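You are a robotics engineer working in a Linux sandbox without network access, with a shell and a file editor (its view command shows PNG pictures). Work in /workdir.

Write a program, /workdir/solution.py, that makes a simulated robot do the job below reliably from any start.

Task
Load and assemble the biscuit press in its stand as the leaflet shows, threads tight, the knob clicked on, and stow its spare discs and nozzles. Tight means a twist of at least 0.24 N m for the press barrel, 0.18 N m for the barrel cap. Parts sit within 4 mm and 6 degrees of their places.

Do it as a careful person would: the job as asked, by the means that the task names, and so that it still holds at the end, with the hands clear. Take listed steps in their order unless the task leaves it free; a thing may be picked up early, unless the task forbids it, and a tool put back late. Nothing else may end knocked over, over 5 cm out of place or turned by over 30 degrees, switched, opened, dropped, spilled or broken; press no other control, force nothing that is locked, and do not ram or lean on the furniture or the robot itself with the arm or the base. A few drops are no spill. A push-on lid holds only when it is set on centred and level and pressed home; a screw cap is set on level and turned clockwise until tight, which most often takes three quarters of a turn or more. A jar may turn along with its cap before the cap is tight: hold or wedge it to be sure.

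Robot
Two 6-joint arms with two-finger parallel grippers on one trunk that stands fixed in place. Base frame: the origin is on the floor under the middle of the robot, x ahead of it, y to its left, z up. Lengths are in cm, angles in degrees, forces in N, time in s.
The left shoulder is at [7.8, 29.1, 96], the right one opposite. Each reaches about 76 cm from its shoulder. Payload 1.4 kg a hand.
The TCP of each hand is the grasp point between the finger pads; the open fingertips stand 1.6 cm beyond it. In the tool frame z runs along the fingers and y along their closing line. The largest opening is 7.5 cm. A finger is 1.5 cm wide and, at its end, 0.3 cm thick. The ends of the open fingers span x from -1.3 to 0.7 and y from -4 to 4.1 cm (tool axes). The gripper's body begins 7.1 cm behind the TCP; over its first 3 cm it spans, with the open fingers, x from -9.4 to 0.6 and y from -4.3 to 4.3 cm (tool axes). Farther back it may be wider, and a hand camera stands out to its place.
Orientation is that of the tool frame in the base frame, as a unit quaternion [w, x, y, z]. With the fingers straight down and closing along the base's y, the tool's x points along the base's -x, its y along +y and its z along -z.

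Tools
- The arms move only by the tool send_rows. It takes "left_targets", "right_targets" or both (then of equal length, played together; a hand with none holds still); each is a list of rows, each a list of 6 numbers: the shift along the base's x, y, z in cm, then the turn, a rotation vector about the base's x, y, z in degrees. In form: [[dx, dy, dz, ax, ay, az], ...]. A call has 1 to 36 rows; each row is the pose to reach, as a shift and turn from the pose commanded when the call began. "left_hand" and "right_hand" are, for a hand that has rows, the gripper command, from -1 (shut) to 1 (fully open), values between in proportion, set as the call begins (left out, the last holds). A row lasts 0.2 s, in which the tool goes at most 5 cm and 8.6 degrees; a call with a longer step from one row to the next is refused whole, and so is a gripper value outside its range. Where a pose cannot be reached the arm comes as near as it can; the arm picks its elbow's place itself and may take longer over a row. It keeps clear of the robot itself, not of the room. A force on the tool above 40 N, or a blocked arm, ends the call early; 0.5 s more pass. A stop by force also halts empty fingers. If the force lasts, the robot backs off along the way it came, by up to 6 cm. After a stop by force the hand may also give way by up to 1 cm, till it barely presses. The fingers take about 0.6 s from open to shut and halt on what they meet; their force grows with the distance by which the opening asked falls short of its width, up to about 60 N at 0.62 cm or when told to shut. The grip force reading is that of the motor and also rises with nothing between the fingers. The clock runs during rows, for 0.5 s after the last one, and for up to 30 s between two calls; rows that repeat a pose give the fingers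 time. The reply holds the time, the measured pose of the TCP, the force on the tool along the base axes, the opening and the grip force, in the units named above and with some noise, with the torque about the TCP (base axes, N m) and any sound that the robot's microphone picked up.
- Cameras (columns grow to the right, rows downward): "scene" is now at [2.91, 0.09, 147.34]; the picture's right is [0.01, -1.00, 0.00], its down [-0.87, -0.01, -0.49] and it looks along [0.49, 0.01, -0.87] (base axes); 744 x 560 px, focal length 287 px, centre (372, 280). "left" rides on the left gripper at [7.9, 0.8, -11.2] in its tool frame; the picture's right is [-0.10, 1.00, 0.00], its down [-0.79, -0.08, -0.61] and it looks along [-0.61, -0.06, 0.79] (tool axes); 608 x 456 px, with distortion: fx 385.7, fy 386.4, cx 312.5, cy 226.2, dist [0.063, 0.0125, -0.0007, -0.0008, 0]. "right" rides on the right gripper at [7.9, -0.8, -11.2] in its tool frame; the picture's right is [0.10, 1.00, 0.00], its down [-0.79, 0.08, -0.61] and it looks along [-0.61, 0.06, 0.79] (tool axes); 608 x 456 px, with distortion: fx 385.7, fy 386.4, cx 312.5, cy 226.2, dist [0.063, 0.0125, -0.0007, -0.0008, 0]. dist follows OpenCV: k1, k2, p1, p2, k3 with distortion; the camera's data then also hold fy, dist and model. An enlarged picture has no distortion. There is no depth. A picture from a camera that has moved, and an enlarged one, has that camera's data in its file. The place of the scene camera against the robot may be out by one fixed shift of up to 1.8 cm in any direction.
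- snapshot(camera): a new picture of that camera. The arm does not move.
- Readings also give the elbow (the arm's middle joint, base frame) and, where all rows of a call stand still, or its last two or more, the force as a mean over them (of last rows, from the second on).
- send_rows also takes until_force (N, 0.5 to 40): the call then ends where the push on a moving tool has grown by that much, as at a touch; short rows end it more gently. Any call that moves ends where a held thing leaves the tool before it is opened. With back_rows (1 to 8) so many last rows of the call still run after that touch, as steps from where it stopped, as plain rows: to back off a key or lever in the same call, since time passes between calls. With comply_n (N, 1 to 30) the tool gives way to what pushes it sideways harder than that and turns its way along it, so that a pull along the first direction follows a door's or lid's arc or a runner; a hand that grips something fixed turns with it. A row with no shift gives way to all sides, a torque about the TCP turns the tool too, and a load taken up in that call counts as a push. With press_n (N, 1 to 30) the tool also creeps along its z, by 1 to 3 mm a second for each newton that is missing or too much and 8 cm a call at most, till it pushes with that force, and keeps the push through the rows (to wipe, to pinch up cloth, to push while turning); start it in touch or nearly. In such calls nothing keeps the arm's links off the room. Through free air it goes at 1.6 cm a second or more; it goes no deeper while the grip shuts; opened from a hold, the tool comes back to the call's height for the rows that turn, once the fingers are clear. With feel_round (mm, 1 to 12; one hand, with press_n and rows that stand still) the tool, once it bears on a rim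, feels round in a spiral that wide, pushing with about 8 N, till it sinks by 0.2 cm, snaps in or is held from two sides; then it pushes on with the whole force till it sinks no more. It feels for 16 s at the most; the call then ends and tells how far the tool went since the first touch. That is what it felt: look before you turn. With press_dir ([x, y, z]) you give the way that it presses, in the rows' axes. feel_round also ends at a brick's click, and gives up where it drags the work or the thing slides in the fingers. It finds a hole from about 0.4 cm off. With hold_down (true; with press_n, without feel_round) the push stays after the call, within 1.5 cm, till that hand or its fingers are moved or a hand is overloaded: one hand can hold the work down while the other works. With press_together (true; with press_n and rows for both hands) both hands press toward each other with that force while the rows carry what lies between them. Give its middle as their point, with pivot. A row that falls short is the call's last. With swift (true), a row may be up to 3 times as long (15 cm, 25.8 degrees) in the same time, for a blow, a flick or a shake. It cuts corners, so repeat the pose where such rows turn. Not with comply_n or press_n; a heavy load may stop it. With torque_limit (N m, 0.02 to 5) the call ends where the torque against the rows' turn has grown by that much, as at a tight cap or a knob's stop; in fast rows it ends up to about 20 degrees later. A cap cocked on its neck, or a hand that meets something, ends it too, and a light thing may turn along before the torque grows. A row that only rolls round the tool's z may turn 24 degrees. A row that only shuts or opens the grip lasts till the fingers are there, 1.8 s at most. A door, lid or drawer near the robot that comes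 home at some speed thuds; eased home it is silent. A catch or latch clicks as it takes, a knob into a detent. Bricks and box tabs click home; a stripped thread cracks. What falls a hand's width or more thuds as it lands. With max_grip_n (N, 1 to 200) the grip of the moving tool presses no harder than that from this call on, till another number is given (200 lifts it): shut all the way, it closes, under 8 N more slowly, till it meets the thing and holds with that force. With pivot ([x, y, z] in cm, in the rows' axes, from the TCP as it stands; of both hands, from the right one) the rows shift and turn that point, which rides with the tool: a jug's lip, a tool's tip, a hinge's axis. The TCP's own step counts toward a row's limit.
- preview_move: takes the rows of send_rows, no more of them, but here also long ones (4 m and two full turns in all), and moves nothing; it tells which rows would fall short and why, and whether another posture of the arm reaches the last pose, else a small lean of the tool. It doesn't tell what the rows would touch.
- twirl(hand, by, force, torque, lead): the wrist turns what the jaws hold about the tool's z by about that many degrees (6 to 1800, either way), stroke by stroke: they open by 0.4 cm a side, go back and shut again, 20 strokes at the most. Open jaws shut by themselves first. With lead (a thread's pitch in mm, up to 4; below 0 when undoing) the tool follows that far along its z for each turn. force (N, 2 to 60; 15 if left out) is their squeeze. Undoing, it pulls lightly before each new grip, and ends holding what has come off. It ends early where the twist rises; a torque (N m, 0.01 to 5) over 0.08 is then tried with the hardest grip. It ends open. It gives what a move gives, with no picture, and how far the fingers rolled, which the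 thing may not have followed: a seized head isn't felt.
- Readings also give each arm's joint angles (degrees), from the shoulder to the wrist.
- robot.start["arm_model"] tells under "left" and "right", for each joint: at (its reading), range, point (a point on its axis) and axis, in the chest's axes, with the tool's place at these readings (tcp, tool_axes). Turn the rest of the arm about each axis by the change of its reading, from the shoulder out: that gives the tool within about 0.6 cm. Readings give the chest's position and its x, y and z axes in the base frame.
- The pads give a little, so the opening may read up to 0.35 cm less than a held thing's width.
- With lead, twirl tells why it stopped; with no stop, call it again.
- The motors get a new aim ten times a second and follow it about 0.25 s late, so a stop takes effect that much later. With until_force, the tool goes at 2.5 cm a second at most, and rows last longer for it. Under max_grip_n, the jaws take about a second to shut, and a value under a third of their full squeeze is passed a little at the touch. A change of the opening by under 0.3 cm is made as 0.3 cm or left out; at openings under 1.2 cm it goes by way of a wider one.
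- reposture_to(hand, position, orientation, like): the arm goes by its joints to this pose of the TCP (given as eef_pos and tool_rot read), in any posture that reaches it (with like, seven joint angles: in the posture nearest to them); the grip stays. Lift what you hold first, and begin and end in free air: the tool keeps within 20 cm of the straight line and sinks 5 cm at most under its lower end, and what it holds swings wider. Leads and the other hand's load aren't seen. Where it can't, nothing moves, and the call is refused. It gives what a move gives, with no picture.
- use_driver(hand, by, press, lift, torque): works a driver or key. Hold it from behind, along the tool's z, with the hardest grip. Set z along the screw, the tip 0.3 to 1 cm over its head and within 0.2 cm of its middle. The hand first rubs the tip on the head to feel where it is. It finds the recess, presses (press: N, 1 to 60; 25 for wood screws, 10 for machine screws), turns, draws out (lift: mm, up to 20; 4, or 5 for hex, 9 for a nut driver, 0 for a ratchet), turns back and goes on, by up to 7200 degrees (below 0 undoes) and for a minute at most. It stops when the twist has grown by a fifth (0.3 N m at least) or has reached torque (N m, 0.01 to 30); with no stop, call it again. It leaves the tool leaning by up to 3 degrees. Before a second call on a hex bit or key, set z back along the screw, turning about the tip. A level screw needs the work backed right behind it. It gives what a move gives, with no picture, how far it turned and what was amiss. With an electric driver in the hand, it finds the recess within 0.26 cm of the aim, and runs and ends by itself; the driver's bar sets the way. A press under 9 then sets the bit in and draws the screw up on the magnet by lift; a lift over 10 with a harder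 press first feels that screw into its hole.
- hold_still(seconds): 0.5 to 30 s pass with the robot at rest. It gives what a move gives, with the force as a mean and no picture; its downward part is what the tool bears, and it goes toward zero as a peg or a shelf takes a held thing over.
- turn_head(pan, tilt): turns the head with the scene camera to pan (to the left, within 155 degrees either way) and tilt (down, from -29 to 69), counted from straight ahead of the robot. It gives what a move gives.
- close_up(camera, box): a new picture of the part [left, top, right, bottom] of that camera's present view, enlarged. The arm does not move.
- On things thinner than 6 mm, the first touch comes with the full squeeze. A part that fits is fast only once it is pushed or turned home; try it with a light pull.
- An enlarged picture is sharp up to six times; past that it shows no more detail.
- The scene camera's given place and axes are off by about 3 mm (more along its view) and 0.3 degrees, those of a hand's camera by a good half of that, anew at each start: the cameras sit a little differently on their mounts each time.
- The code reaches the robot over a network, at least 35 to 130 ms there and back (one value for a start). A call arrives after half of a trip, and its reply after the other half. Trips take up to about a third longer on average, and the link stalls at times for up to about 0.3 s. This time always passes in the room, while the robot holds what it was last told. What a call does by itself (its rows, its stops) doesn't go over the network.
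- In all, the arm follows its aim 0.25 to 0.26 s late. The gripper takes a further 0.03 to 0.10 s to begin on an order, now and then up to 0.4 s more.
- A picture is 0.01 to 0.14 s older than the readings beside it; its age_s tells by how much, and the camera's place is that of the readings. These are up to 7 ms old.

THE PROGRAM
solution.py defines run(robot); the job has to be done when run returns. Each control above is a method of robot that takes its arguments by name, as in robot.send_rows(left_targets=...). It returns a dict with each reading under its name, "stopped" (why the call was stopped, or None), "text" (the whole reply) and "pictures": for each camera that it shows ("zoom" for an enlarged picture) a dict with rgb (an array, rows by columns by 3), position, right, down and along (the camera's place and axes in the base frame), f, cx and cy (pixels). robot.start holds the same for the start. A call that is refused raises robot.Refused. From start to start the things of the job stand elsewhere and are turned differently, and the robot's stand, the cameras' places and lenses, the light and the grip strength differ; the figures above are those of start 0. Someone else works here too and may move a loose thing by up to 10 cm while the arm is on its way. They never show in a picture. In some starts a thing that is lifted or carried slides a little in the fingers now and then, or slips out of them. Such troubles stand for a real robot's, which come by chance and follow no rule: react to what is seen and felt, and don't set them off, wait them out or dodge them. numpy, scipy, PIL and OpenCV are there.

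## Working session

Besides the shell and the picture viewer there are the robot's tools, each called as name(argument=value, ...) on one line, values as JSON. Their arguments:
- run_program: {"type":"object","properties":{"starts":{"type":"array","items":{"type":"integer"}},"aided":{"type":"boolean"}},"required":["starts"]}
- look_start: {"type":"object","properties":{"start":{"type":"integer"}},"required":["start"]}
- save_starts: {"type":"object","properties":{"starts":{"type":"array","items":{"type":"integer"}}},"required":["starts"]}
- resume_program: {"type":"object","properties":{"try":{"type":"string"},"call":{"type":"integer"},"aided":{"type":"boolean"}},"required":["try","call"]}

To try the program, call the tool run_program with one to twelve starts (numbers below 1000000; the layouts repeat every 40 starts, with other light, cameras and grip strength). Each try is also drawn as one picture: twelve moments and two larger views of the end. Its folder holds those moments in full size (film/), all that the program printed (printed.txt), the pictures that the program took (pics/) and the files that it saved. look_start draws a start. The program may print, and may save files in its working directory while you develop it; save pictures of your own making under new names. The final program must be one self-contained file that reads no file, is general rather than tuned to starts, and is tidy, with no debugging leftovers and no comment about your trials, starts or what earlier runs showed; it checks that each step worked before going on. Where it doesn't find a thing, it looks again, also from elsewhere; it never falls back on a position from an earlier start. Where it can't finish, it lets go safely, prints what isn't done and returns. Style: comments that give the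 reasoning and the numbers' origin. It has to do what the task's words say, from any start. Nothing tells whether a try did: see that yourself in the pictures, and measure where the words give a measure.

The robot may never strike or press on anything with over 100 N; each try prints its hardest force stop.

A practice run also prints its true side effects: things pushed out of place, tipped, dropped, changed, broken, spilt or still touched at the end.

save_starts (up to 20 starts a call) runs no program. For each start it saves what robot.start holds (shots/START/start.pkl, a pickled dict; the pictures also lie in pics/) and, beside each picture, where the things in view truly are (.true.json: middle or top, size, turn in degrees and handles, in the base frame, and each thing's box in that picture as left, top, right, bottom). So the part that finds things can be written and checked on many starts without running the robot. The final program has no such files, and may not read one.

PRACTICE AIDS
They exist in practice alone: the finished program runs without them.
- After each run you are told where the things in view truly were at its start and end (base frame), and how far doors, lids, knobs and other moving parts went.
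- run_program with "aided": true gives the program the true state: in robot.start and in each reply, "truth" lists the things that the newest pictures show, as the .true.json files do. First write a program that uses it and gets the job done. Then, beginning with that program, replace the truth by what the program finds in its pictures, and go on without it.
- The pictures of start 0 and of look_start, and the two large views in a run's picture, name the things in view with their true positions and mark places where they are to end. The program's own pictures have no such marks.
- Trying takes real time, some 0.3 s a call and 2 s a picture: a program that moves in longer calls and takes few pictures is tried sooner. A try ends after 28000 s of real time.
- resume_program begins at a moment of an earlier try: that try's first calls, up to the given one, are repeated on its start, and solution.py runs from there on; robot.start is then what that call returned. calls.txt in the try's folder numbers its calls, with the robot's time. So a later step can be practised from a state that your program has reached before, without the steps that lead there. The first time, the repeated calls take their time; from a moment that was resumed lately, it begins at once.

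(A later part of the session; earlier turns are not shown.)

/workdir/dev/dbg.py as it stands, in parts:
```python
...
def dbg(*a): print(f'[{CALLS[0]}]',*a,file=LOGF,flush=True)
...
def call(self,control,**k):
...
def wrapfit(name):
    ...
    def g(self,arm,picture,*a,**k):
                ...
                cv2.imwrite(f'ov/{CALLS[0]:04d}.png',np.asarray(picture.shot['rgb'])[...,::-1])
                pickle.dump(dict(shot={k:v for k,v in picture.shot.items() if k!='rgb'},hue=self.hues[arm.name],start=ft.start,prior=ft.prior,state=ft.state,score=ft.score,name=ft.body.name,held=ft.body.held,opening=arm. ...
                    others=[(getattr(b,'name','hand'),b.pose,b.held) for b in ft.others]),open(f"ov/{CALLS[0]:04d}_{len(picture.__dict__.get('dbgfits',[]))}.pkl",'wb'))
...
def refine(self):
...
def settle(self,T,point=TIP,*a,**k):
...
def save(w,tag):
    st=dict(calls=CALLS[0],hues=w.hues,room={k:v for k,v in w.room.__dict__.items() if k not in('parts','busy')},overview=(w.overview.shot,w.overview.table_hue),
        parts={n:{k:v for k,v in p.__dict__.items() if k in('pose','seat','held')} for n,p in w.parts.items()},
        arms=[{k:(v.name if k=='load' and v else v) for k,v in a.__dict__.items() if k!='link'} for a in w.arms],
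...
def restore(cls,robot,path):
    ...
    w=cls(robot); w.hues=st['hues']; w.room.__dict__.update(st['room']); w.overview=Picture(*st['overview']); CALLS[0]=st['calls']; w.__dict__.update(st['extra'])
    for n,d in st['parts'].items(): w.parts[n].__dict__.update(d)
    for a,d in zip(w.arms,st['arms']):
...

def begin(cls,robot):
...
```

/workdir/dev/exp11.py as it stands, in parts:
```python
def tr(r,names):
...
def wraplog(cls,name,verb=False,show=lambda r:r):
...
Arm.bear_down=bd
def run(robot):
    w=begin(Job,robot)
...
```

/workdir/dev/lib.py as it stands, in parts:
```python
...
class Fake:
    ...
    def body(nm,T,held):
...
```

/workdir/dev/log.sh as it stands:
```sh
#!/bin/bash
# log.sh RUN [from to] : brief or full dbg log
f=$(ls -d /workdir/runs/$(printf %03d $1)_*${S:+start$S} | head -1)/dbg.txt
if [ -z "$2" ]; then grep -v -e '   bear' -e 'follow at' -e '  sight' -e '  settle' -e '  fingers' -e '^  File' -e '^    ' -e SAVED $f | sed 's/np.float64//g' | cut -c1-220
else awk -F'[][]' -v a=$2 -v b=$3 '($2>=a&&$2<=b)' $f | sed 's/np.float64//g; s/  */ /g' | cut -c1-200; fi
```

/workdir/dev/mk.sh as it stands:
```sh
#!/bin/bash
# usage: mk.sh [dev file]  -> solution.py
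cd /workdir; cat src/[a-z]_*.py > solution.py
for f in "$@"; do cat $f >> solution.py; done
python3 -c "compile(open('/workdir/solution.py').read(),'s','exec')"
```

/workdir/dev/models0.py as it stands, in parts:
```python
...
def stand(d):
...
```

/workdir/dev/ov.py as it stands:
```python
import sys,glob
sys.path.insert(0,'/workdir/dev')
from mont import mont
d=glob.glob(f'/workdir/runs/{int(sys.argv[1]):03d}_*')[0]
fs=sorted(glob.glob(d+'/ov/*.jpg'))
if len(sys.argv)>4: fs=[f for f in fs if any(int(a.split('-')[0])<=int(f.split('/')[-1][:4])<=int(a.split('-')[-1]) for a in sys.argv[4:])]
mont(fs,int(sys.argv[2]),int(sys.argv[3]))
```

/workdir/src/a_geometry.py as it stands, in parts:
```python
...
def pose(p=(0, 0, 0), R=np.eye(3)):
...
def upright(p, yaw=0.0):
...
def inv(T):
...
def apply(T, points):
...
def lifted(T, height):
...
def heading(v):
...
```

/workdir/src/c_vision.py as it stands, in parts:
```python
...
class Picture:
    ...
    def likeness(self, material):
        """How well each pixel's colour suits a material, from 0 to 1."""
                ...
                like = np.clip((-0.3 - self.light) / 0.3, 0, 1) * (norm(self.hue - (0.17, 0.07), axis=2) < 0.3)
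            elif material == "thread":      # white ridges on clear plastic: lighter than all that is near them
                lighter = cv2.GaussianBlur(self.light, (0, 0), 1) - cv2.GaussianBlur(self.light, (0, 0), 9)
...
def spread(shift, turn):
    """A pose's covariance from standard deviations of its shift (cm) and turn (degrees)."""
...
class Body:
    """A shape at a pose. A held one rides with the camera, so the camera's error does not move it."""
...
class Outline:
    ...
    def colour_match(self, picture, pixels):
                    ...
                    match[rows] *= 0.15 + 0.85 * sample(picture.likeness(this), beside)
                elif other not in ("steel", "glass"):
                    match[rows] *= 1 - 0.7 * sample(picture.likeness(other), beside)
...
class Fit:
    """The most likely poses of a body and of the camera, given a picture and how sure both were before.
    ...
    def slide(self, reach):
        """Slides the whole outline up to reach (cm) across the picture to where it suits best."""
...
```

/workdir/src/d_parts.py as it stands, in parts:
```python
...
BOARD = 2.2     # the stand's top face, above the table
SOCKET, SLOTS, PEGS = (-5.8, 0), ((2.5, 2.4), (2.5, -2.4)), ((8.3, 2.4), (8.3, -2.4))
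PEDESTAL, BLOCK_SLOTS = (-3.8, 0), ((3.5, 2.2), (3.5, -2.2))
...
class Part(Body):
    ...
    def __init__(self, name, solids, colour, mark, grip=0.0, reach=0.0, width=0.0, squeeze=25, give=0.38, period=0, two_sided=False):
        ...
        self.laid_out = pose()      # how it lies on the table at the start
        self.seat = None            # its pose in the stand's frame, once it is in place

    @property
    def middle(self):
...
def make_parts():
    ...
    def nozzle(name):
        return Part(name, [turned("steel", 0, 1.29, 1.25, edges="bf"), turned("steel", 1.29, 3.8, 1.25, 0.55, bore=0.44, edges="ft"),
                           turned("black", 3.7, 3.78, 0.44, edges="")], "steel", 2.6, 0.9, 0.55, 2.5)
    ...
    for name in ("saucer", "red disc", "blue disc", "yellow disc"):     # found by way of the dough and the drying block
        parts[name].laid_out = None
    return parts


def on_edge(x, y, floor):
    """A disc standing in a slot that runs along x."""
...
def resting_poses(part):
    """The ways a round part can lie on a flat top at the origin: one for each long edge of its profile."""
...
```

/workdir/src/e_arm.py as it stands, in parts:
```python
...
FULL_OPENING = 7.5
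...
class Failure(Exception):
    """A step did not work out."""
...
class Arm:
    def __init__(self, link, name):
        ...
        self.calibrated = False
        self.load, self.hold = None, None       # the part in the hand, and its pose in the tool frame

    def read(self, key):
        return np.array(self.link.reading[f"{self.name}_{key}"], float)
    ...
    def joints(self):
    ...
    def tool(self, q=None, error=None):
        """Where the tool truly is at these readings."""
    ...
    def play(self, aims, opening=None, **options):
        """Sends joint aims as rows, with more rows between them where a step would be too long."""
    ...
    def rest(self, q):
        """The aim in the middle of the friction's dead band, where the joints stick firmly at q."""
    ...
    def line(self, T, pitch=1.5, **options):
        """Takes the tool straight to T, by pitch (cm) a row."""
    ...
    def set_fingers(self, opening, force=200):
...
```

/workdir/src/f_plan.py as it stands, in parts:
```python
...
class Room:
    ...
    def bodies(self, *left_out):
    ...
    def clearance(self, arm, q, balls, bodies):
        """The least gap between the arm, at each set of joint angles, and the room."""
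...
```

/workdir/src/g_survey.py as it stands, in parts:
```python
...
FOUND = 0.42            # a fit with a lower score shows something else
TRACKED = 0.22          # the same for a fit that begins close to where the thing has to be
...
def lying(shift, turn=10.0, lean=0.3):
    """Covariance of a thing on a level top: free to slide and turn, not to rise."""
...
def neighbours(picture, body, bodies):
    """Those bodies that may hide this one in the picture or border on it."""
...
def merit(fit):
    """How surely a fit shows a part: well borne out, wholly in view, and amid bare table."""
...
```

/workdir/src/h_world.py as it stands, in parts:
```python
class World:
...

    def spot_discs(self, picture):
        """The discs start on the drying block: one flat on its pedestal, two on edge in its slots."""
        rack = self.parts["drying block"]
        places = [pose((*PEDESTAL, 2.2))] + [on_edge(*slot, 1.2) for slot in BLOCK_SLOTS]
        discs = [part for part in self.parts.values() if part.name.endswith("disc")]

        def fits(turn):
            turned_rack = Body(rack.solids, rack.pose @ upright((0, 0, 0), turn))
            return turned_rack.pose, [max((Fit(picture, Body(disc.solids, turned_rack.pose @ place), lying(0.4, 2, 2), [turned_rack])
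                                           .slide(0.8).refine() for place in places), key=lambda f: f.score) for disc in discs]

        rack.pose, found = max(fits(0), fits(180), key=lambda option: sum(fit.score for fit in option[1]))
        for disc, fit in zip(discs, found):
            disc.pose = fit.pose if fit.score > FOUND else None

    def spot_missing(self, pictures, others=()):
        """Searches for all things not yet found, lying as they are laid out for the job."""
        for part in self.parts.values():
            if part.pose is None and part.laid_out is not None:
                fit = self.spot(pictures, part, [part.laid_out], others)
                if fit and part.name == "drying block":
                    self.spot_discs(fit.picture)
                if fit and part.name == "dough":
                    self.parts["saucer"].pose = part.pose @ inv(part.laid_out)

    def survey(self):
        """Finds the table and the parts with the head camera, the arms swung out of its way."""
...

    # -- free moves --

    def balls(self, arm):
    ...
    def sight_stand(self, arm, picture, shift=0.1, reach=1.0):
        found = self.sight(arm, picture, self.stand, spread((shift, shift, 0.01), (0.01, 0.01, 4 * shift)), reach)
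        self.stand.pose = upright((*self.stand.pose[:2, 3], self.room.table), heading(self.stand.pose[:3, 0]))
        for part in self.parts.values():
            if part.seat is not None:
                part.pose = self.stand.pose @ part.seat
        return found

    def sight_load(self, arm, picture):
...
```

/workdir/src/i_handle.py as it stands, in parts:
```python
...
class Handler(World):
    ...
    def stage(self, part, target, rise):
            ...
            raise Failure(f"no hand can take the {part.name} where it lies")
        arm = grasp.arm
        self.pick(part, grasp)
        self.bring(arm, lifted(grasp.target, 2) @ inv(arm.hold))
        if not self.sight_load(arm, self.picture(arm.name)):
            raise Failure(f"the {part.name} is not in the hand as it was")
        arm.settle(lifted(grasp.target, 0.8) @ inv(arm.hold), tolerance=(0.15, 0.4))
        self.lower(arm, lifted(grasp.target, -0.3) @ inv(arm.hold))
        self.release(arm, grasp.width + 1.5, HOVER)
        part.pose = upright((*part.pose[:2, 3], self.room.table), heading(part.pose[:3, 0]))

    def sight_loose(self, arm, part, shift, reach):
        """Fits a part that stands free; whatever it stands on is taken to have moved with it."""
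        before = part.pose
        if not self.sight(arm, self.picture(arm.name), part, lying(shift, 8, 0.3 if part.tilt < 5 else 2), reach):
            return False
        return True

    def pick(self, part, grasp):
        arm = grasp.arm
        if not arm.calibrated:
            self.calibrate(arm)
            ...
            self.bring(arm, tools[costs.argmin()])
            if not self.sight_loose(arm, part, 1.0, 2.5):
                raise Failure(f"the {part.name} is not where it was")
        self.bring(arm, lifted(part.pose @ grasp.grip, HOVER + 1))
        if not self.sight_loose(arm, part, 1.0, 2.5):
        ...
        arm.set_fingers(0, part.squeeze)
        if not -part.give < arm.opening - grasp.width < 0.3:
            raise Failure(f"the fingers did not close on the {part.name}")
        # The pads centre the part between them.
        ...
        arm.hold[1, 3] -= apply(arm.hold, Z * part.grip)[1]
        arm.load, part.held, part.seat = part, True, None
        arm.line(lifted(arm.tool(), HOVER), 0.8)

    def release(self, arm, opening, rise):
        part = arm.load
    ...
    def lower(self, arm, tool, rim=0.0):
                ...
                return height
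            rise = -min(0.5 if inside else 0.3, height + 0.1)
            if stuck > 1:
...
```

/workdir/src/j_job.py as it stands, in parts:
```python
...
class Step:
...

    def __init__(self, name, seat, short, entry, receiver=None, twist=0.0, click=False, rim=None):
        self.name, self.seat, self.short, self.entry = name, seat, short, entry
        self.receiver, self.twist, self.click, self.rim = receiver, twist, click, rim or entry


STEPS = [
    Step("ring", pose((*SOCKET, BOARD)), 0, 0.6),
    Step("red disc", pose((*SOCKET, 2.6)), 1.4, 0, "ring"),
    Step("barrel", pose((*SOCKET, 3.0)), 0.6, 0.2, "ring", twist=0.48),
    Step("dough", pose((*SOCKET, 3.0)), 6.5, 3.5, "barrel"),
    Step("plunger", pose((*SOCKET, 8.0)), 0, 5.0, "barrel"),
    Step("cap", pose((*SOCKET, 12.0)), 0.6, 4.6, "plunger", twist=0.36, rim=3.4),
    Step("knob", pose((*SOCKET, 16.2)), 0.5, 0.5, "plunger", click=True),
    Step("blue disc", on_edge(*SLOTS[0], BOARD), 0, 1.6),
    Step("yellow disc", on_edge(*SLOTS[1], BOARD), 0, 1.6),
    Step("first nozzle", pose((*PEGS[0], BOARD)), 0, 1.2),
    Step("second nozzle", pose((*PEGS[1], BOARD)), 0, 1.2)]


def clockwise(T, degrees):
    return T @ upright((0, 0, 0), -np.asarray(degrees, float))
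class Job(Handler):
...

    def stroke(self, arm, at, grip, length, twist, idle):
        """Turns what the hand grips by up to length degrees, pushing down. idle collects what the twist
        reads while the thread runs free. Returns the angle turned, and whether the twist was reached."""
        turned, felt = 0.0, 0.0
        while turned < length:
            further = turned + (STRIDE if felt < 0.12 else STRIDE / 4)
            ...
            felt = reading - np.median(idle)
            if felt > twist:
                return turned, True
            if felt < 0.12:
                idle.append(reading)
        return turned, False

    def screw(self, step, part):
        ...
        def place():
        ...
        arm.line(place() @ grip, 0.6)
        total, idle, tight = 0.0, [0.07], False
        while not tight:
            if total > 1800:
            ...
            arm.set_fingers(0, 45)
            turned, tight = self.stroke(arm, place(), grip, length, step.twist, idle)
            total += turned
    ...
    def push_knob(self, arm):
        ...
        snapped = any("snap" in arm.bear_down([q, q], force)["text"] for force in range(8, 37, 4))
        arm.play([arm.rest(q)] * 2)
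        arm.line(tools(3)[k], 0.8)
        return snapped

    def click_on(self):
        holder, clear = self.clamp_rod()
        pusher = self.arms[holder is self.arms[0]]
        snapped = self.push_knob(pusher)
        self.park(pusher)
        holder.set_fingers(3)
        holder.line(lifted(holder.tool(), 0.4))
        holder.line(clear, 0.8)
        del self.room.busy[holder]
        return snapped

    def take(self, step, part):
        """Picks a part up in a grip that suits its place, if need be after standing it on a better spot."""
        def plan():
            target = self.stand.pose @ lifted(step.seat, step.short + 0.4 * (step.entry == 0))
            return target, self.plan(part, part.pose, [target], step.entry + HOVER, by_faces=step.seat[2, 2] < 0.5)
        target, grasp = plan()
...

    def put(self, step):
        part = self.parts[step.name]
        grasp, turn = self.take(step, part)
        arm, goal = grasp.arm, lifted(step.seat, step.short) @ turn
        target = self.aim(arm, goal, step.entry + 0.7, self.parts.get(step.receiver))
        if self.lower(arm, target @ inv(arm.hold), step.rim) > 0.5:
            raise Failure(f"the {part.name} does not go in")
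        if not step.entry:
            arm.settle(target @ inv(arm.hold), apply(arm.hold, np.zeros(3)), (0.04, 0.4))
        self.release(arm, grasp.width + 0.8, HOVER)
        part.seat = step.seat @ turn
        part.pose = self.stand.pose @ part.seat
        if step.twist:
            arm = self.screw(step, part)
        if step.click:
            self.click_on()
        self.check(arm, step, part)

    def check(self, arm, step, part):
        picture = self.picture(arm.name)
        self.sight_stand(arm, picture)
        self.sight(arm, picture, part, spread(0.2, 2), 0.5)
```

View /workdir/view/m.png

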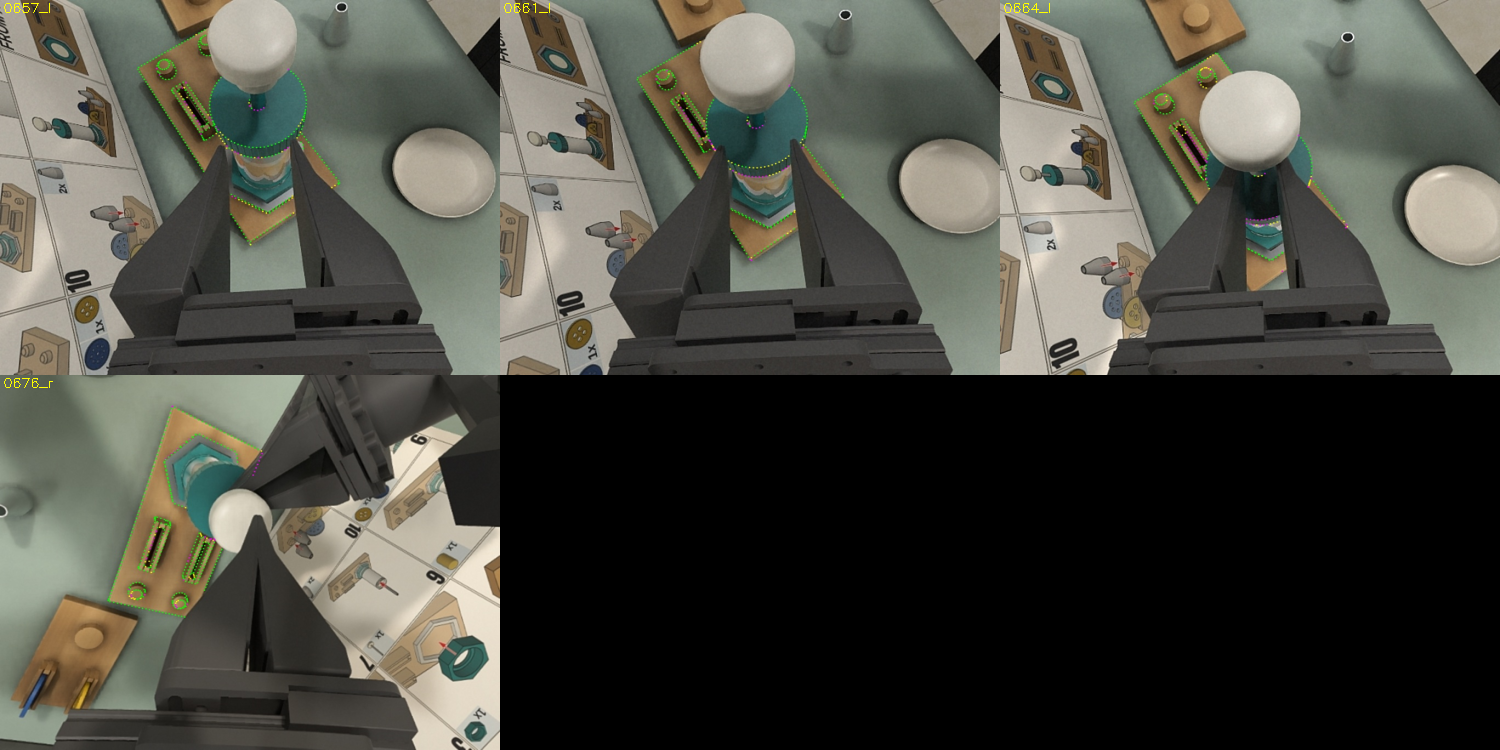

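```bash
cd /workdir; dev/log.sh 24 | tail -22; 
```

```text
[410] lower 4.942820492975656 0.1s
[413] SEAT plunger [-5.84 -0.11  7.87] 2.9870274769727105 lunger[43.5, 3.7, 85.6]y-126t0 r knob[33.6, 0.5, 74.4]y-49t0
[424] take ('left', (0.7), 'tilt', (8.0)) 0.3s
[451] lower 2.9071646332703693 0.1s
[453] turning_range ('left', (7.500000000870506), 180.0) 0.1s
[468] stroke (10.0, True) 0.0s
[472] SEAT cap [-5.8  0.  12. ] 0.00011459665254114654 el cap[40.7, 4.7, 87.9]y-124t86
[474] TEXT send_rows None ["left joints allow a turn about the tool's z of: [50.0, -190.0]", 'heard: thud']
[485] take ('left', (0.4), 'tilt', (8.0)) 0.5s
[509] lower 0.3086634866597109 0.0s
[520] TEXT send_rows None ["left joints allow a turn about the tool's z of: [40.0, -10.0]", 'heard: thud']
[521] SEAT knob [-5.8  0.  16.2] 0.00011459665254114654 r knob[22.4, 0.5, 74.6]y-119t65
[538] take ('right', (0.0), 'tilt', (30.0)) 0.3s
[557] lower 0.03282846113987148 0.1s
[560] SEAT blue disc [2.44 2.27 4.5 ] 89.68493009135054 n disc[43.6, 3.8, 75.8]y58t0 n disc[44.5, -25.3, 76.4]y-87t93 n disc[47.4, -3.8, 77.4]y100t90
[572] take ('right', (0.0), 'tilt', (30.0)) 0.2s
[593] lower 0.9296331635370194 0.1s
[596] SEAT yellow disc [ 2.54 -2.4   4.34] 91.16250296845948 n disc[43.6, 3.8, 75.8]y58t0 n disc[42.8, -5.0, 77.4]y70t95 n disc[47.4, -3.8, 77.4]y101t90
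[606] take ('right', (0.4), 'tilt', (0.0)) 0.4s
[613] Traceback (most recent call last):
<run_path>.Failure: the first nozzle is not in the hand as it was
```

```bash
cd /workdir && dev/log.sh 24 560 613; python3 dev/ov.py 24 4 400 560-613
```

```text
[560] sight stand True sc 0.45 seen 122 cam [-0.02 -0.04 -0.03 -0.05 0.05 -0.03] body [ 0.02 0.05 0. 0. -0. 0.11]
[560] sight blue disc True sc 0.29 seen 12 cam [-0. -0.01 -0. 0. 0. 0.01] body [ 0.06 0.07 0.1 0.04 -0.31 -1.39]
[560] SEAT blue disc [2.44 2.27 4.5 ] 89.68493009135054 n disc[43.6, 3.8, 75.8]y58t0 n disc[44.5, -25.3, 76.4]y-87t93 n disc[47.4, -3.8, 77.4]y100t90
[560] SAVED blue disc
[561] fingers 2.4 -> 2.44 0.1
[563] sight yellow disc True sc 0.44 seen 13 cam [ 0.06 0. -0.04 -0.01 0.04 0. ] body [-0.75 0.06 0.01 0.1 -1.71 -0.26]
[565] settle 2 calls, miss [-0.12 -0.04 0.01] [-0.25 -0.31 0.13]
[567] sight yellow disc True sc 0.25 seen 14 cam [ 0.06 -0. -0.22 -0.03 -0.01 0. ] body [-0.06 -0. 0.05 0. 0.33 -0.86]
[570] settle 3 calls, miss [-0.02 -0.01 -0.05] [0.14 0.31 0.01]
[571] fingers 0 -> 0.32 26.6
[572] take ('right', (0.0), 'tilt', (30.0)) 0.2s
[574] sight stand True sc 0.52 seen 107 cam [-0.01 -0.1 0.33 -0.25 -0.36 -0.01] body [-0. 0.05 -0. 0. 0. -0.01]
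[574] sight_load yellow disc True sc 0.35 seen 8 cam [-0. -0. -0. -0. -0. -0.] body [ 0. 0.12 0.06 -0.04 -0.16 1.03]
[581] settle 7 calls, miss [-0.05 0.08 -0.08] [ 0.71 -0.15 0. ]
[582] sight stand True sc 0.52 seen 104 cam [-0.06 0.01 -0.08 -0.06 -0.19 -0.01] body [0.02 0.01 0. 0. 0. 0.04]
[582] sight_load yellow disc True sc 0.37 seen 8 cam [-0. -0. 0. 0. 0. 0.] body [ 0.03 -0.01 -0.06 0.25 -0.56 -0.4 ]
[584] settle 2 calls, miss [-0.05 -0.03 0.09] [-0.02 0.52 0.46]
[585] follow at [43.17 -4.94 80.06] miss [ 0.14 -0.1 -0.08 -0.01 0.01 -0.2 ] F [-0.3 -0.6 -1.1]
[586] follow at [43.26 -5.04 79.77] miss [ 0.05 0.01 -0.05 -0.17 0.18 -0.01] F [-0.9 -0.6 0.5]
[587] follow at [43.3 -5.02 79.77] miss [ 0.01 -0.02 -0.31 -0.06 -0.03 -0.01] F [ 0.1 -0.4 -0.3]
[588] follow at [43.38 -5.1 79.73] miss [-0.06 0.06 -0.26 -0.02 0.1 0.1 ] F [1.3 0.2 0.2]
[589] follow at [43.21 -5.1 79.47] miss [ 0.11 -0.02 -0.04 0.01 0.05 -0.1 ] F [-1. 0. -0.1]
[590] follow at [43.18 -5.03 79.3 ] miss [ 0.13 -0.01 -0.11 0.01 -0. -0.01] F [1. 0.7 0.9]
[591] follow at [43.29 -5.04 79.06] miss [ 0.03 0.01 -0.26 -0.07 0.15 -0. ] F [ 0.4 -0.2 0.5]
[592] follow at [43.29 -4.87 79. ] miss [ 0.03 -0.16 -0.44 -0.15 0.28 -0.12] F [-1.4 -1.5 0.3]
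[593] follow at [43.34 -4.93 79. ] miss [-0.02 -0.1 -0.5 -0.16 0.33 -0.1 ] F [-2.3 -0.8 0.4]
[593] lower 0.9296331635370194 0.1s
[594] fingers 1.2000000000000002 -> 1.22 0.0
[596] sight stand True sc 0.51 seen 101 cam [-0.01 0.03 0.04 -0.04 -0.02 0.01] body [ 0.01 -0.02 -0. 0. 0. -0.02]
[596] sight yellow disc True sc 0.45 seen 11 cam [-0.03 0. 0. -0. -0. 0. ] body [ 0.2 -0.01 -0.06 -0.2 1.14 -0.93]
[596] SEAT yellow disc [ 2.54 -2.4 4.34] 91.16250296845948 n disc[43.6, 3.8, 75.8]y58t0 n disc[42.8, -5.0, 77.4]y70t95 n disc[47.4, -3.8, 77.4]y101t90
[596] SAVED yellow disc
[597] fingers 4.5 -> 4.53 0.0
[599] sight first nozzle True sc 0.63 seen 17 cam [ 0. -0.03 -0.16 0.11 -0.08 -0.01] body [-0.49 0.15 0.01 -0.09 0.05 -0.18]
[601] settle 2 calls, miss [-0.08 0.02 -0.16] [-0.28 0.15 0.3 ]
[603] sight first nozzle True sc 0.68 seen 18 cam [-0.05 0. -0.03 -0.01 -0.16 -0. ] body [ 0.06 -0.02 0. 0.01 0.16 -0.42]
[604] settle 1 calls, miss [ 0.02 -0. -0.12] [-0.33 0.37 -0.42]
[605] fingers 0 -> 2.37 24.4
[606] take ('right', (0.4), 'tilt', (0.0)) 0.4s
[608] sight stand True sc 0.80 seen 52 cam [ 0.18 0.11 0.24 -0.13 -0.36 -0.19] body [-0.07 -0.01 -0. 0. 0. 0.07]
[608] sight_load first nozzle True sc 0.35 seen 15 cam [-0. 0. 0. -0. 0. -0.] body [ 0.02 -0.01 -0.01 1.05 -0.31 0.04]
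[612] settle 4 calls, miss [ 0.01 0.05 -0.11] [ 0.09 -0.34 0.05]
[613] sight stand True sc 0.74 seen 47 cam [-0.05 0.05 -0.07 -0.08 -0.02 0.04] body [ 0.05 -0.03 0. -0. -0. -0.08]
[613] sight_load first nozzle False sc 0.17 seen 15 cam [-0. -0. 0. -0. -0. -0.] body [-0.08 0.32 -0.12 -0.53 -0.28 0.01]
[613] Traceback (most recent call last):
```

View /workdir/view/m.png

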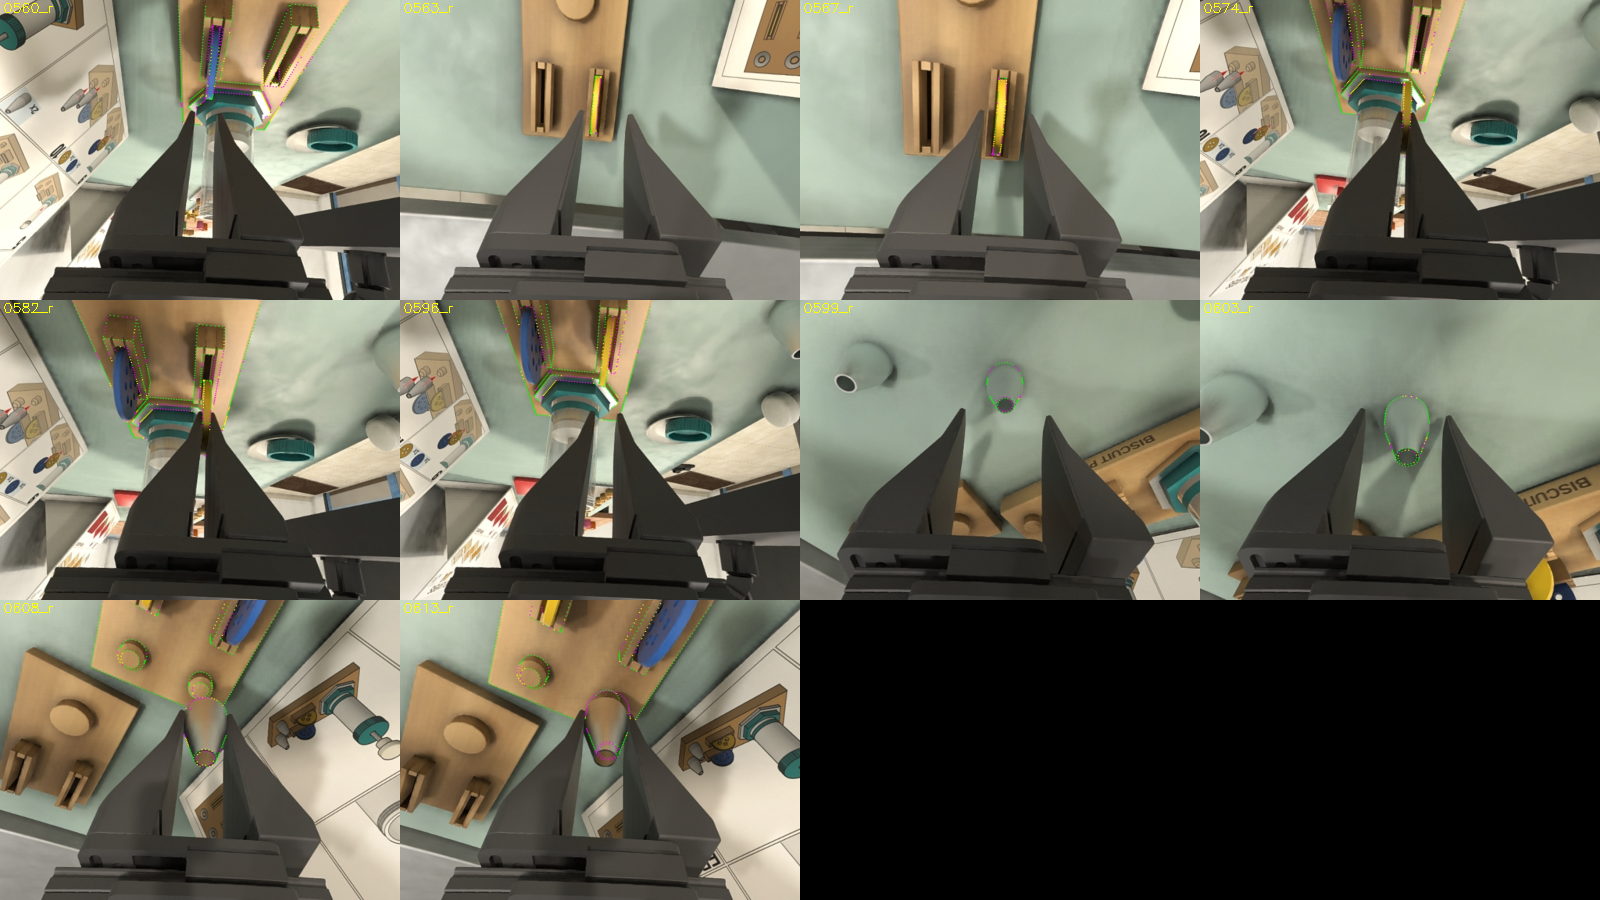

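```bash
cd /workdir && cat > dev/ed.py <<'E'
def sub(f,a,b,n=1):
    f=f if '/' in f else __import__('glob').glob(f'/workdir/src/{f}_*.py')[0]
    s=open(f).read(); assert s.count(a)>=1,(f,a); assert n==0 or s.count(a)==1,('many',f,a); open(f,'w').write(s.replace(a,b))
def between(f,a,b,new):
    f=f if '/' in f else __import__('glob').glob(f'/workdir/src/{f}_*.py')[0]
    s=open(f).read(); i=s.index(a); j=s.index(b,i+1) if b else len(s); open(f,'w').write(s[:i]+new+s[j:])
E
python3 - <<'E'
exec(open('/workdir/dev/ed.py').read())
# steel mirrors
sub('c','''            elif material == "thread":''','''            elif material == "mirror":      # polished steel takes on any colour that is near it
                like = 0.6 + 0.4 * self.likeness("steel")
            elif material == "thread":''')
sub('c','elif other not in ("steel", "glass"):','elif other not in ("mirror", "glass"):')
sub('d','turned("steel"','turned("mirror"',0)
sub('d','''        self.seat = None            # its pose in the stand's frame, once it is in place
''','''        self.carrier = None         # what it lies on, if that is not the table
        self.seat = None            # its pose in the stand's frame, once it is in place
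''')
# world
between('h','    def spot_discs','    def survey','''    def spot_discs(self, picture):
        """The discs start on the drying block: one flat on its pedestal, two on edge in its slots."""
        rack = self.parts["drying block"]
        places = [pose((*PEDESTAL, 2.2))] + [on_edge(*slot, 1.2) for slot in BLOCK_SLOTS]
        discs = [part for part in self.parts.values() if part.carrier is rack]

        def fits(turn):
            turned_rack = Body(rack.solids, rack.pose @ upright((0, 0, 0), turn))
            return turned_rack.pose, [max((Fit(picture, Body(disc.solids, turned_rack.pose @ place), lying(0.4, 2, 2), [turned_rack])
                                           .slide(0.8).refine() for place in places), key=lambda f: f.score) for disc in discs]

        rack.pose, found = max(fits(0), fits(180), key=lambda option: sum(fit.score for fit in option[1]))
        for disc, fit in zip(discs, found):
            disc.pose = fit.pose if fit.score > TRACKED else None

    def spot_missing(self, pictures, others=()):
        """Searches for all things not yet found, lying as they are laid out for the job."""
        for part in self.parts.values():
            if part.pose is None and part.laid_out is not None:
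                fit = self.spot(pictures, part, [part.laid_out], others)
                if fit and part.name == "drying block":
                    self.spot_discs(fit.picture)
                if fit and part.name == "dough" and part.carrier:
                    part.carrier.pose = part.pose @ inv(part.laid_out)

''')
sub('d','''        parts[name].laid_out = None
''','''        parts[name].laid_out = None
        parts["dough" if name == "saucer" else name].carrier = parts["saucer" if name == "saucer" else "drying block"]
''')
sub('h','''    # -- free moves --
''','''    def look_round(self):
        """Checks with the head camera where the loose things are, and searches for those that are gone."""
        for arm in self.arms:
            self.park(arm)
        tiles = self.tiles()
        for part in self.room.bodies():
            if part.seat is None and part.name != "saucer" and part.carrier is not self.parts["drying block"]:
                others = self.room.bodies(part)
                best = max((Fit(tile, part, lying(0.7, 5), neighbours(tile, part, others)).slide(1.0).refine() for tile in tiles), key=merit)
                part.pose = best.pose if merit(best) > FOUND else None
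                if part.pose is not None and part.name == "drying block":
                    self.spot_discs(best.picture)
        self.spot_missing(tiles)
        if self.stand.pose is None:
            raise Failure("the stand is not in sight")
        self.move_with_stand()
        return tiles

    def find(self, part):
        """Searches for a part however it lies: with the head camera, then with the hands' cameras from nearer by."""
        rests = resting_poses(part)

        def found(pictures, others=()):
            self.spot_missing(pictures, others)
            if part.pose is None and self.spot(pictures, part, rests, others):
                part.carrier = None
            return part.pose is not None

        if found(self.look_round()):
            return
        for arm in self.arms:
            for x, y in ((24, 4), (24, 22), (38, 34), (42, 18), (42, 2), (58, 6), (58, 26)):
                tools, costs = self.viewpoints(arm, np.array([x, -arm.side * y, self.room.table]), 34)
                if np.isfinite(costs.min()):
                    self.bring(arm, tools[costs.argmin()])
                    picture = self.picture(arm.name)
                    picture.pose = arm.tool() @ arm.mount
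                    if found([picture], self.in_view(arm)[-1:]):
                        return
        raise Failure(f"the {part.name} is nowhere to be seen")

    # -- free moves --
''')
sub('h','''        self.stand.pose = upright((*self.stand.pose[:2, 3], self.room.table), heading(self.stand.pose[:3, 0]))
        for part in self.parts.values():
            if part.seat is not None:
                part.pose = self.stand.pose @ part.seat
        return found
''','''        self.move_with_stand()
        return found

    def move_with_stand(self):
        self.stand.pose = upright((*self.stand.pose[:2, 3], self.room.table), heading(self.stand.pose[:3, 0]))
        for part in self.parts.values():
            if part.seat is not None:
                part.pose = self.stand.pose @ part.seat
''')
# handling
between('i','    def sight_loose','    def pick','''    def sight_loose(self, arm, part, shift, reach):
        """Fits a part that stands free; whatever it stands on is taken to have moved with it."""
        before = part.pose
        if not self.sight(arm, self.picture(arm.name), part, lying(shift, 8, 0.3 if part.tilt < 5 else 2), reach):
            raise Failure(f"the {part.name} is not where it was")
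        for other in self.room.bodies(part):
            if part.carrier and part.carrier in (other, other.carrier):
                other.pose = pose((part.pose - before)[:3, 3] * (1, 1, 0)) @ other.pose

''')
sub('i','''            if not self.sight_loose(arm, part, 1.0, 2.5):
                raise Failure(f"the {part.name} is not where it was")
        self.bring''','''            self.sight_loose(arm, part, 1.0, 2.5)
        self.bring''')
sub('i','''        if not self.sight_loose(arm, part, 1.0, 2.5):
            raise Failure(f"the {part.name} is not where it was")
''','''        self.sight_loose(arm, part, 1.0, 2.5)
''')
sub('i','''        if not -part.give < arm.opening - grasp.width < 0.3:
''','''        if not -min(part.give, grasp.width / 2) < arm.opening - grasp.width < 0.3:
''')
sub('i','''        arm.load, part.held, part.seat = part, True, None
''','''        arm.load, arm.taken_from, arm.held_width = part, part.pose, arm.opening
        part.held, part.seat, part.carrier, part.laid_out = True, None, None, None
''')
sub('i','''        self.pick(part, grasp)
        self.bring(arm, lifted(grasp.target, 2) @ inv(arm.hold))
        if not self.sight_load(arm, self.picture(arm.name)):
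            raise Failure(f"the {part.name} is not in the hand as it was")
        arm.settle(lifted(grasp.target, 0.8) @ inv(arm.hold), tolerance=(0.15, 0.4))
        self.lower(arm, lifted(grasp.target, -0.3) @ inv(arm.hold))
        self.release(arm, grasp.width + 1.5, HOVER)
        part.pose = upright((*part.pose[:2, 3], self.room.table), heading(part.pose[:3, 0]))
''','''        self.pick(part, grasp)
        self.set_down(grasp.arm, grasp.target)

    def set_down(self, arm, target):
        part = arm.load
        self.bring(arm, lifted(target, 2.5) @ inv(arm.hold))
        self.sight_load(arm, self.picture(arm.name))
        arm.settle(lifted(target, 0.8) @ inv(arm.hold), tolerance=(0.15, 0.4))
        self.lower(arm, lifted(target, -0.3) @ inv(arm.hold))
        self.release(arm, arm.opening + 1.6, HOVER)
        part.pose = pose((*part.pose[:2, 3], target[2, 3]), target[:3, :3])
''')
sub('i','''        arm = grasp.arm
        self.pick(part, grasp)
        self.set_down''','''        self.pick(part, grasp)
        self.set_down''')
sub('i',"rise = -min(0.5 if inside else 0.3, height + 0.1)","rise = -min(0.5 if inside else 0.3, height + 0.1) - 0.3 * stuck      # a stuck joint needs a longer pull")
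sub('e','''        self.load, self.hold = None, None       # the part in the hand, and its pose in the tool frame
''','''        self.load, self.hold = None, None       # the part in the hand, and its pose in the tool frame
        self.taken_from, self.held_width = None, 0.0
''')
# job
sub('j','''    def stroke(self, arm, at, grip, length, twist, idle):''','''    def stroke(self, arm, at, grip, length, twist, idle, felt):''')
sub('j','''reads while the thread runs free. Returns the angle turned, and whether the twist was reached."""
        turned, felt = 0.0, 0.0
''','''reads while the thread runs free. Returns the angle turned and the twist felt at its end."""
        turned = 0.0
''')
sub('j','''            if felt > twist:
                return turned, True
''','''            if felt > twist:
                break
''')
sub('j',"        return turned, False\n","        return turned, felt\n")
sub('j','''        total, idle, tight = 0.0, [0.07], False
        while not tight:''','''        total, idle, felt = 0.0, [0.07], 0.0
        while felt < step.twist:''')
sub('j',"turned, tight = self.stroke(arm, place(), grip, length, step.twist, idle)","turned, felt = self.stroke(arm, place(), grip, length, step.twist, idle, felt)")
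between('j','    def click_on','    def take','''    def click_on(self):
        holder, clear = self.clamp_rod()
        pusher = self.arms[holder is self.arms[0]]
        try:
            snapped = self.push_knob(pusher)
        finally:
            self.back_off(pusher)
            self.park(pusher)
            del self.room.busy[holder]
            holder.set_fingers(3)
            holder.line(lifted(holder.tool(), 0.4))
            holder.line(clear, 0.8)
        if not snapped:
            raise Failure("the knob did not snap on")

''')
sub('j','''        arm.play([arm.rest(q)] * 2)
        arm.line(tools(3)[k], 0.8)
''','''        arm.play([arm.rest(q)] * 2)
''')
between('j','    def put',None,'''    def put(self, step):
        part = self.parts[step.name]
        if part.pose is None:
            self.find(part)
        grasp, turn = self.take(step, part)
        arm, goal = grasp.arm, lifted(step.seat, step.short) @ turn
        for _ in range(3):
            target = self.aim(arm, goal, step.entry + 0.7, self.parts.get(step.receiver))
            left = self.lower(arm, target @ inv(arm.hold), step.rim)
            if left < step.slack:
                break
            arm.line(lifted(arm.tool(), step.entry + 1.5 - left), 0.5)
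        else:
            raise Failure(f"the {part.name} does not go in")
        if not step.entry:
            arm.settle(target @ inv(arm.hold), apply(arm.hold, np.zeros(3)), (0.04, 0.4))
        self.release(arm, grasp.width + 0.8, HOVER)
        part.seat = step.seat @ turn
        part.pose = self.stand.pose @ part.seat
        self.check(arm, step, part)

    def check(self, arm, step, part):
        picture = self.picture(arm.name)
        self.sight_stand(arm, picture)
        self.sight(arm, picture, part, spread(0.3, 6), 0.5)
        self.move_with_stand()

    def back_off(self, arm):
        """Lifts a hand straight up until it is clear of all things."""
        for _ in range(4):
            if self.room.clearance(arm, arm.joints[None], self.balls(arm), self.room.bodies())[0] < 2:
                arm.line(lifted(arm.tool(), 2), 0.8)

    def free_hands(self):
        """Puts back what a hand still holds, lets go of all else, and lifts the hands clear."""
        for arm in self.arms:
            arm.play([arm.rest(arm.joints)] * 4)
            part = arm.load
            if part and arm.opening > arm.held_width / 2:
                self.back_off(arm)
                self.set_down(arm, arm.taken_from)
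            elif part:
                arm.load, part.held, part.pose = None, False, None
            elif arm.read("finger_force") > 2:
                arm.set_fingers(min(arm.opening + 1.5, FULL_OPENING))
            self.back_off(arm)

    def carry_out(self, step):
        """Does one step of the leaflet; after a mishap it looks round and begins that step again."""
        part = self.parts[step.name]
        for attempt in range(5):
            try:
                if attempt:
                    self.free_hands()
                    self.look_round()
                if part.seat is None:
                    self.put(step)
                if step.twist:
                    self.screw(step, part)
                if step.click:
                    self.click_on()
                return
            except Failure as failure:
                print(f"{part.name}: {failure}")
        raise Failure(f"the {part.name} could not be put in place")


def run(robot):
    job, to_do = Job(robot), list(STEPS)
    try:
        job.survey()
        while to_do:
            job.carry_out(to_do[0])
            del to_do[0]
    except Failure as failure:
        print(f"Stopped because {failure}. Not done: {', '.join(step.name for step in to_do)}.")
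    try:
        job.free_hands()
        for arm in job.arms:
            job.park(arm)
    except Failure as failure:
        print(f"The hands are not clear: {failure}.")
''')
sub('j','''        arm.line(lifted(arm.tool(), HOVER), 0.8)
        return arm
''','''        arm.line(lifted(arm.tool(), HOVER), 0.8)
        self.check(arm, step, part)
''')
sub('j',"twist=0.0, click=False, rim=None):","twist=0.0, click=False, rim=None, slack=0.4):")
sub('j',"        self.receiver, self.twist, self.click, self.rim = receiver, twist, click, rim or entry","        self.receiver, self.twist, self.click, self.rim, self.slack = receiver, twist, click, rim or entry, slack")
between('j','STEPS = [','def clockwise','''STEPS = [
    Step("ring", pose((*SOCKET, BOARD)), 0, 0.6, slack=0.3),
    Step("red disc", pose((*SOCKET, 2.6)), 1.4, 0, "ring"),
    Step("barrel", pose((*SOCKET, 3.0)), 0.6, 0.2, "ring", twist=0.48),
    Step("dough", pose((*SOCKET, 3.0)), 6.5, 3.5, "barrel", slack=2),
    Step("plunger", pose((*SOCKET, 8.0)), 0, 5.0, "barrel", slack=2),
    Step("cap", pose((*SOCKET, 12.05)), 0.6, 4.55, "plunger", twist=0.36, rim=3.4, slack=0.8),
    Step("knob", pose((*SOCKET, 16.05)), 0.3, 0.85, "plunger", click=True, slack=0.45),
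    Step("blue disc", on_edge(*SLOTS[0], BOARD), 0, 1.6, slack=1),
    Step("yellow disc", on_edge(*SLOTS[1], BOARD), 0, 1.6, slack=1),
    Step("first nozzle", pose((*PEGS[0], BOARD)), 0, 1.2),
    Step("second nozzle", pose((*PEGS[1], BOARD)), 0, 1.2)]


''')
sub('j',"by_faces=step.seat[2, 2] < 0.5)","by_faces=step.seat[2, 2] < 0.5 and 45 < part.tilt < 135)")
# dev
sub('/workdir/dev/dbg.py',"name=ft.body.name,","truth=self.link.reading.get('truth'),stand=self.stand.pose,result=(r,ft.body.pose),name=ft.body.name,")
sub('/workdir/dev/dbg.py',"{k:v for k,v in p.__dict__.items() if k in('pose','seat','held')}","{k:(v.name if k=='carrier' and v else v) for k,v in p.__dict__.items() if k in('pose','seat','held','carrier','laid_out')}")
sub('/workdir/dev/dbg.py',"w.parts[n].__dict__.update(d)","w.parts[n].__dict__.update(d); w.parts[n].carrier=w.parts.get(d.get('carrier'))")
between('/workdir/dev/exp11.py','def run(robot)',None,'''_print=print
def print(*a): _print(*a); dbg('PRINT',*a)
wraplog(World,'look_round',show=lambda r:{n[:6]:(p.middle.round().astype(int).tolist() if p.pose is not None else None) for n,p in W[0].parts.items() if p.seat is None}); wraplog(World,'find'); wraplog(Job,'push_knob')
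_co=Job.carry_out
def co(self,step):
    if step.name in self.done: return
    _co(self,step); p=self.parts[step.name]; self.done.add(step.name)
    dbg('DONE',step.name,f"t={self.link.reading['t']:.0f}",tr(self.link.reading,[step.name.split()[-1]])); save(self,step.name)
Job.carry_out=co
_run=run; _Job=Job
def run(robot):
    global Job
    def make(robot):
        w=W[0]=begin(_Job,robot); w.survey=lambda:None; w.__dict__.setdefault('done',set()); return w
    Job=make
    try: _run(robot)
    except Exception: dbg(traceback.format_exc())
    if W[0]:
        try:
            r=W[0].link.call('snapshot',camera='scene'); cv2.imwrite('end.png',np.asarray(W[0].enlarged(W[0].stand.middle+(4,0,0),(12,16)).shot['rgb'])[...,::-1])
        except Exception: pass
''')
E
dev/mk.sh dev/dbg.py dev/exp11.py
```

```text
(no output)
```

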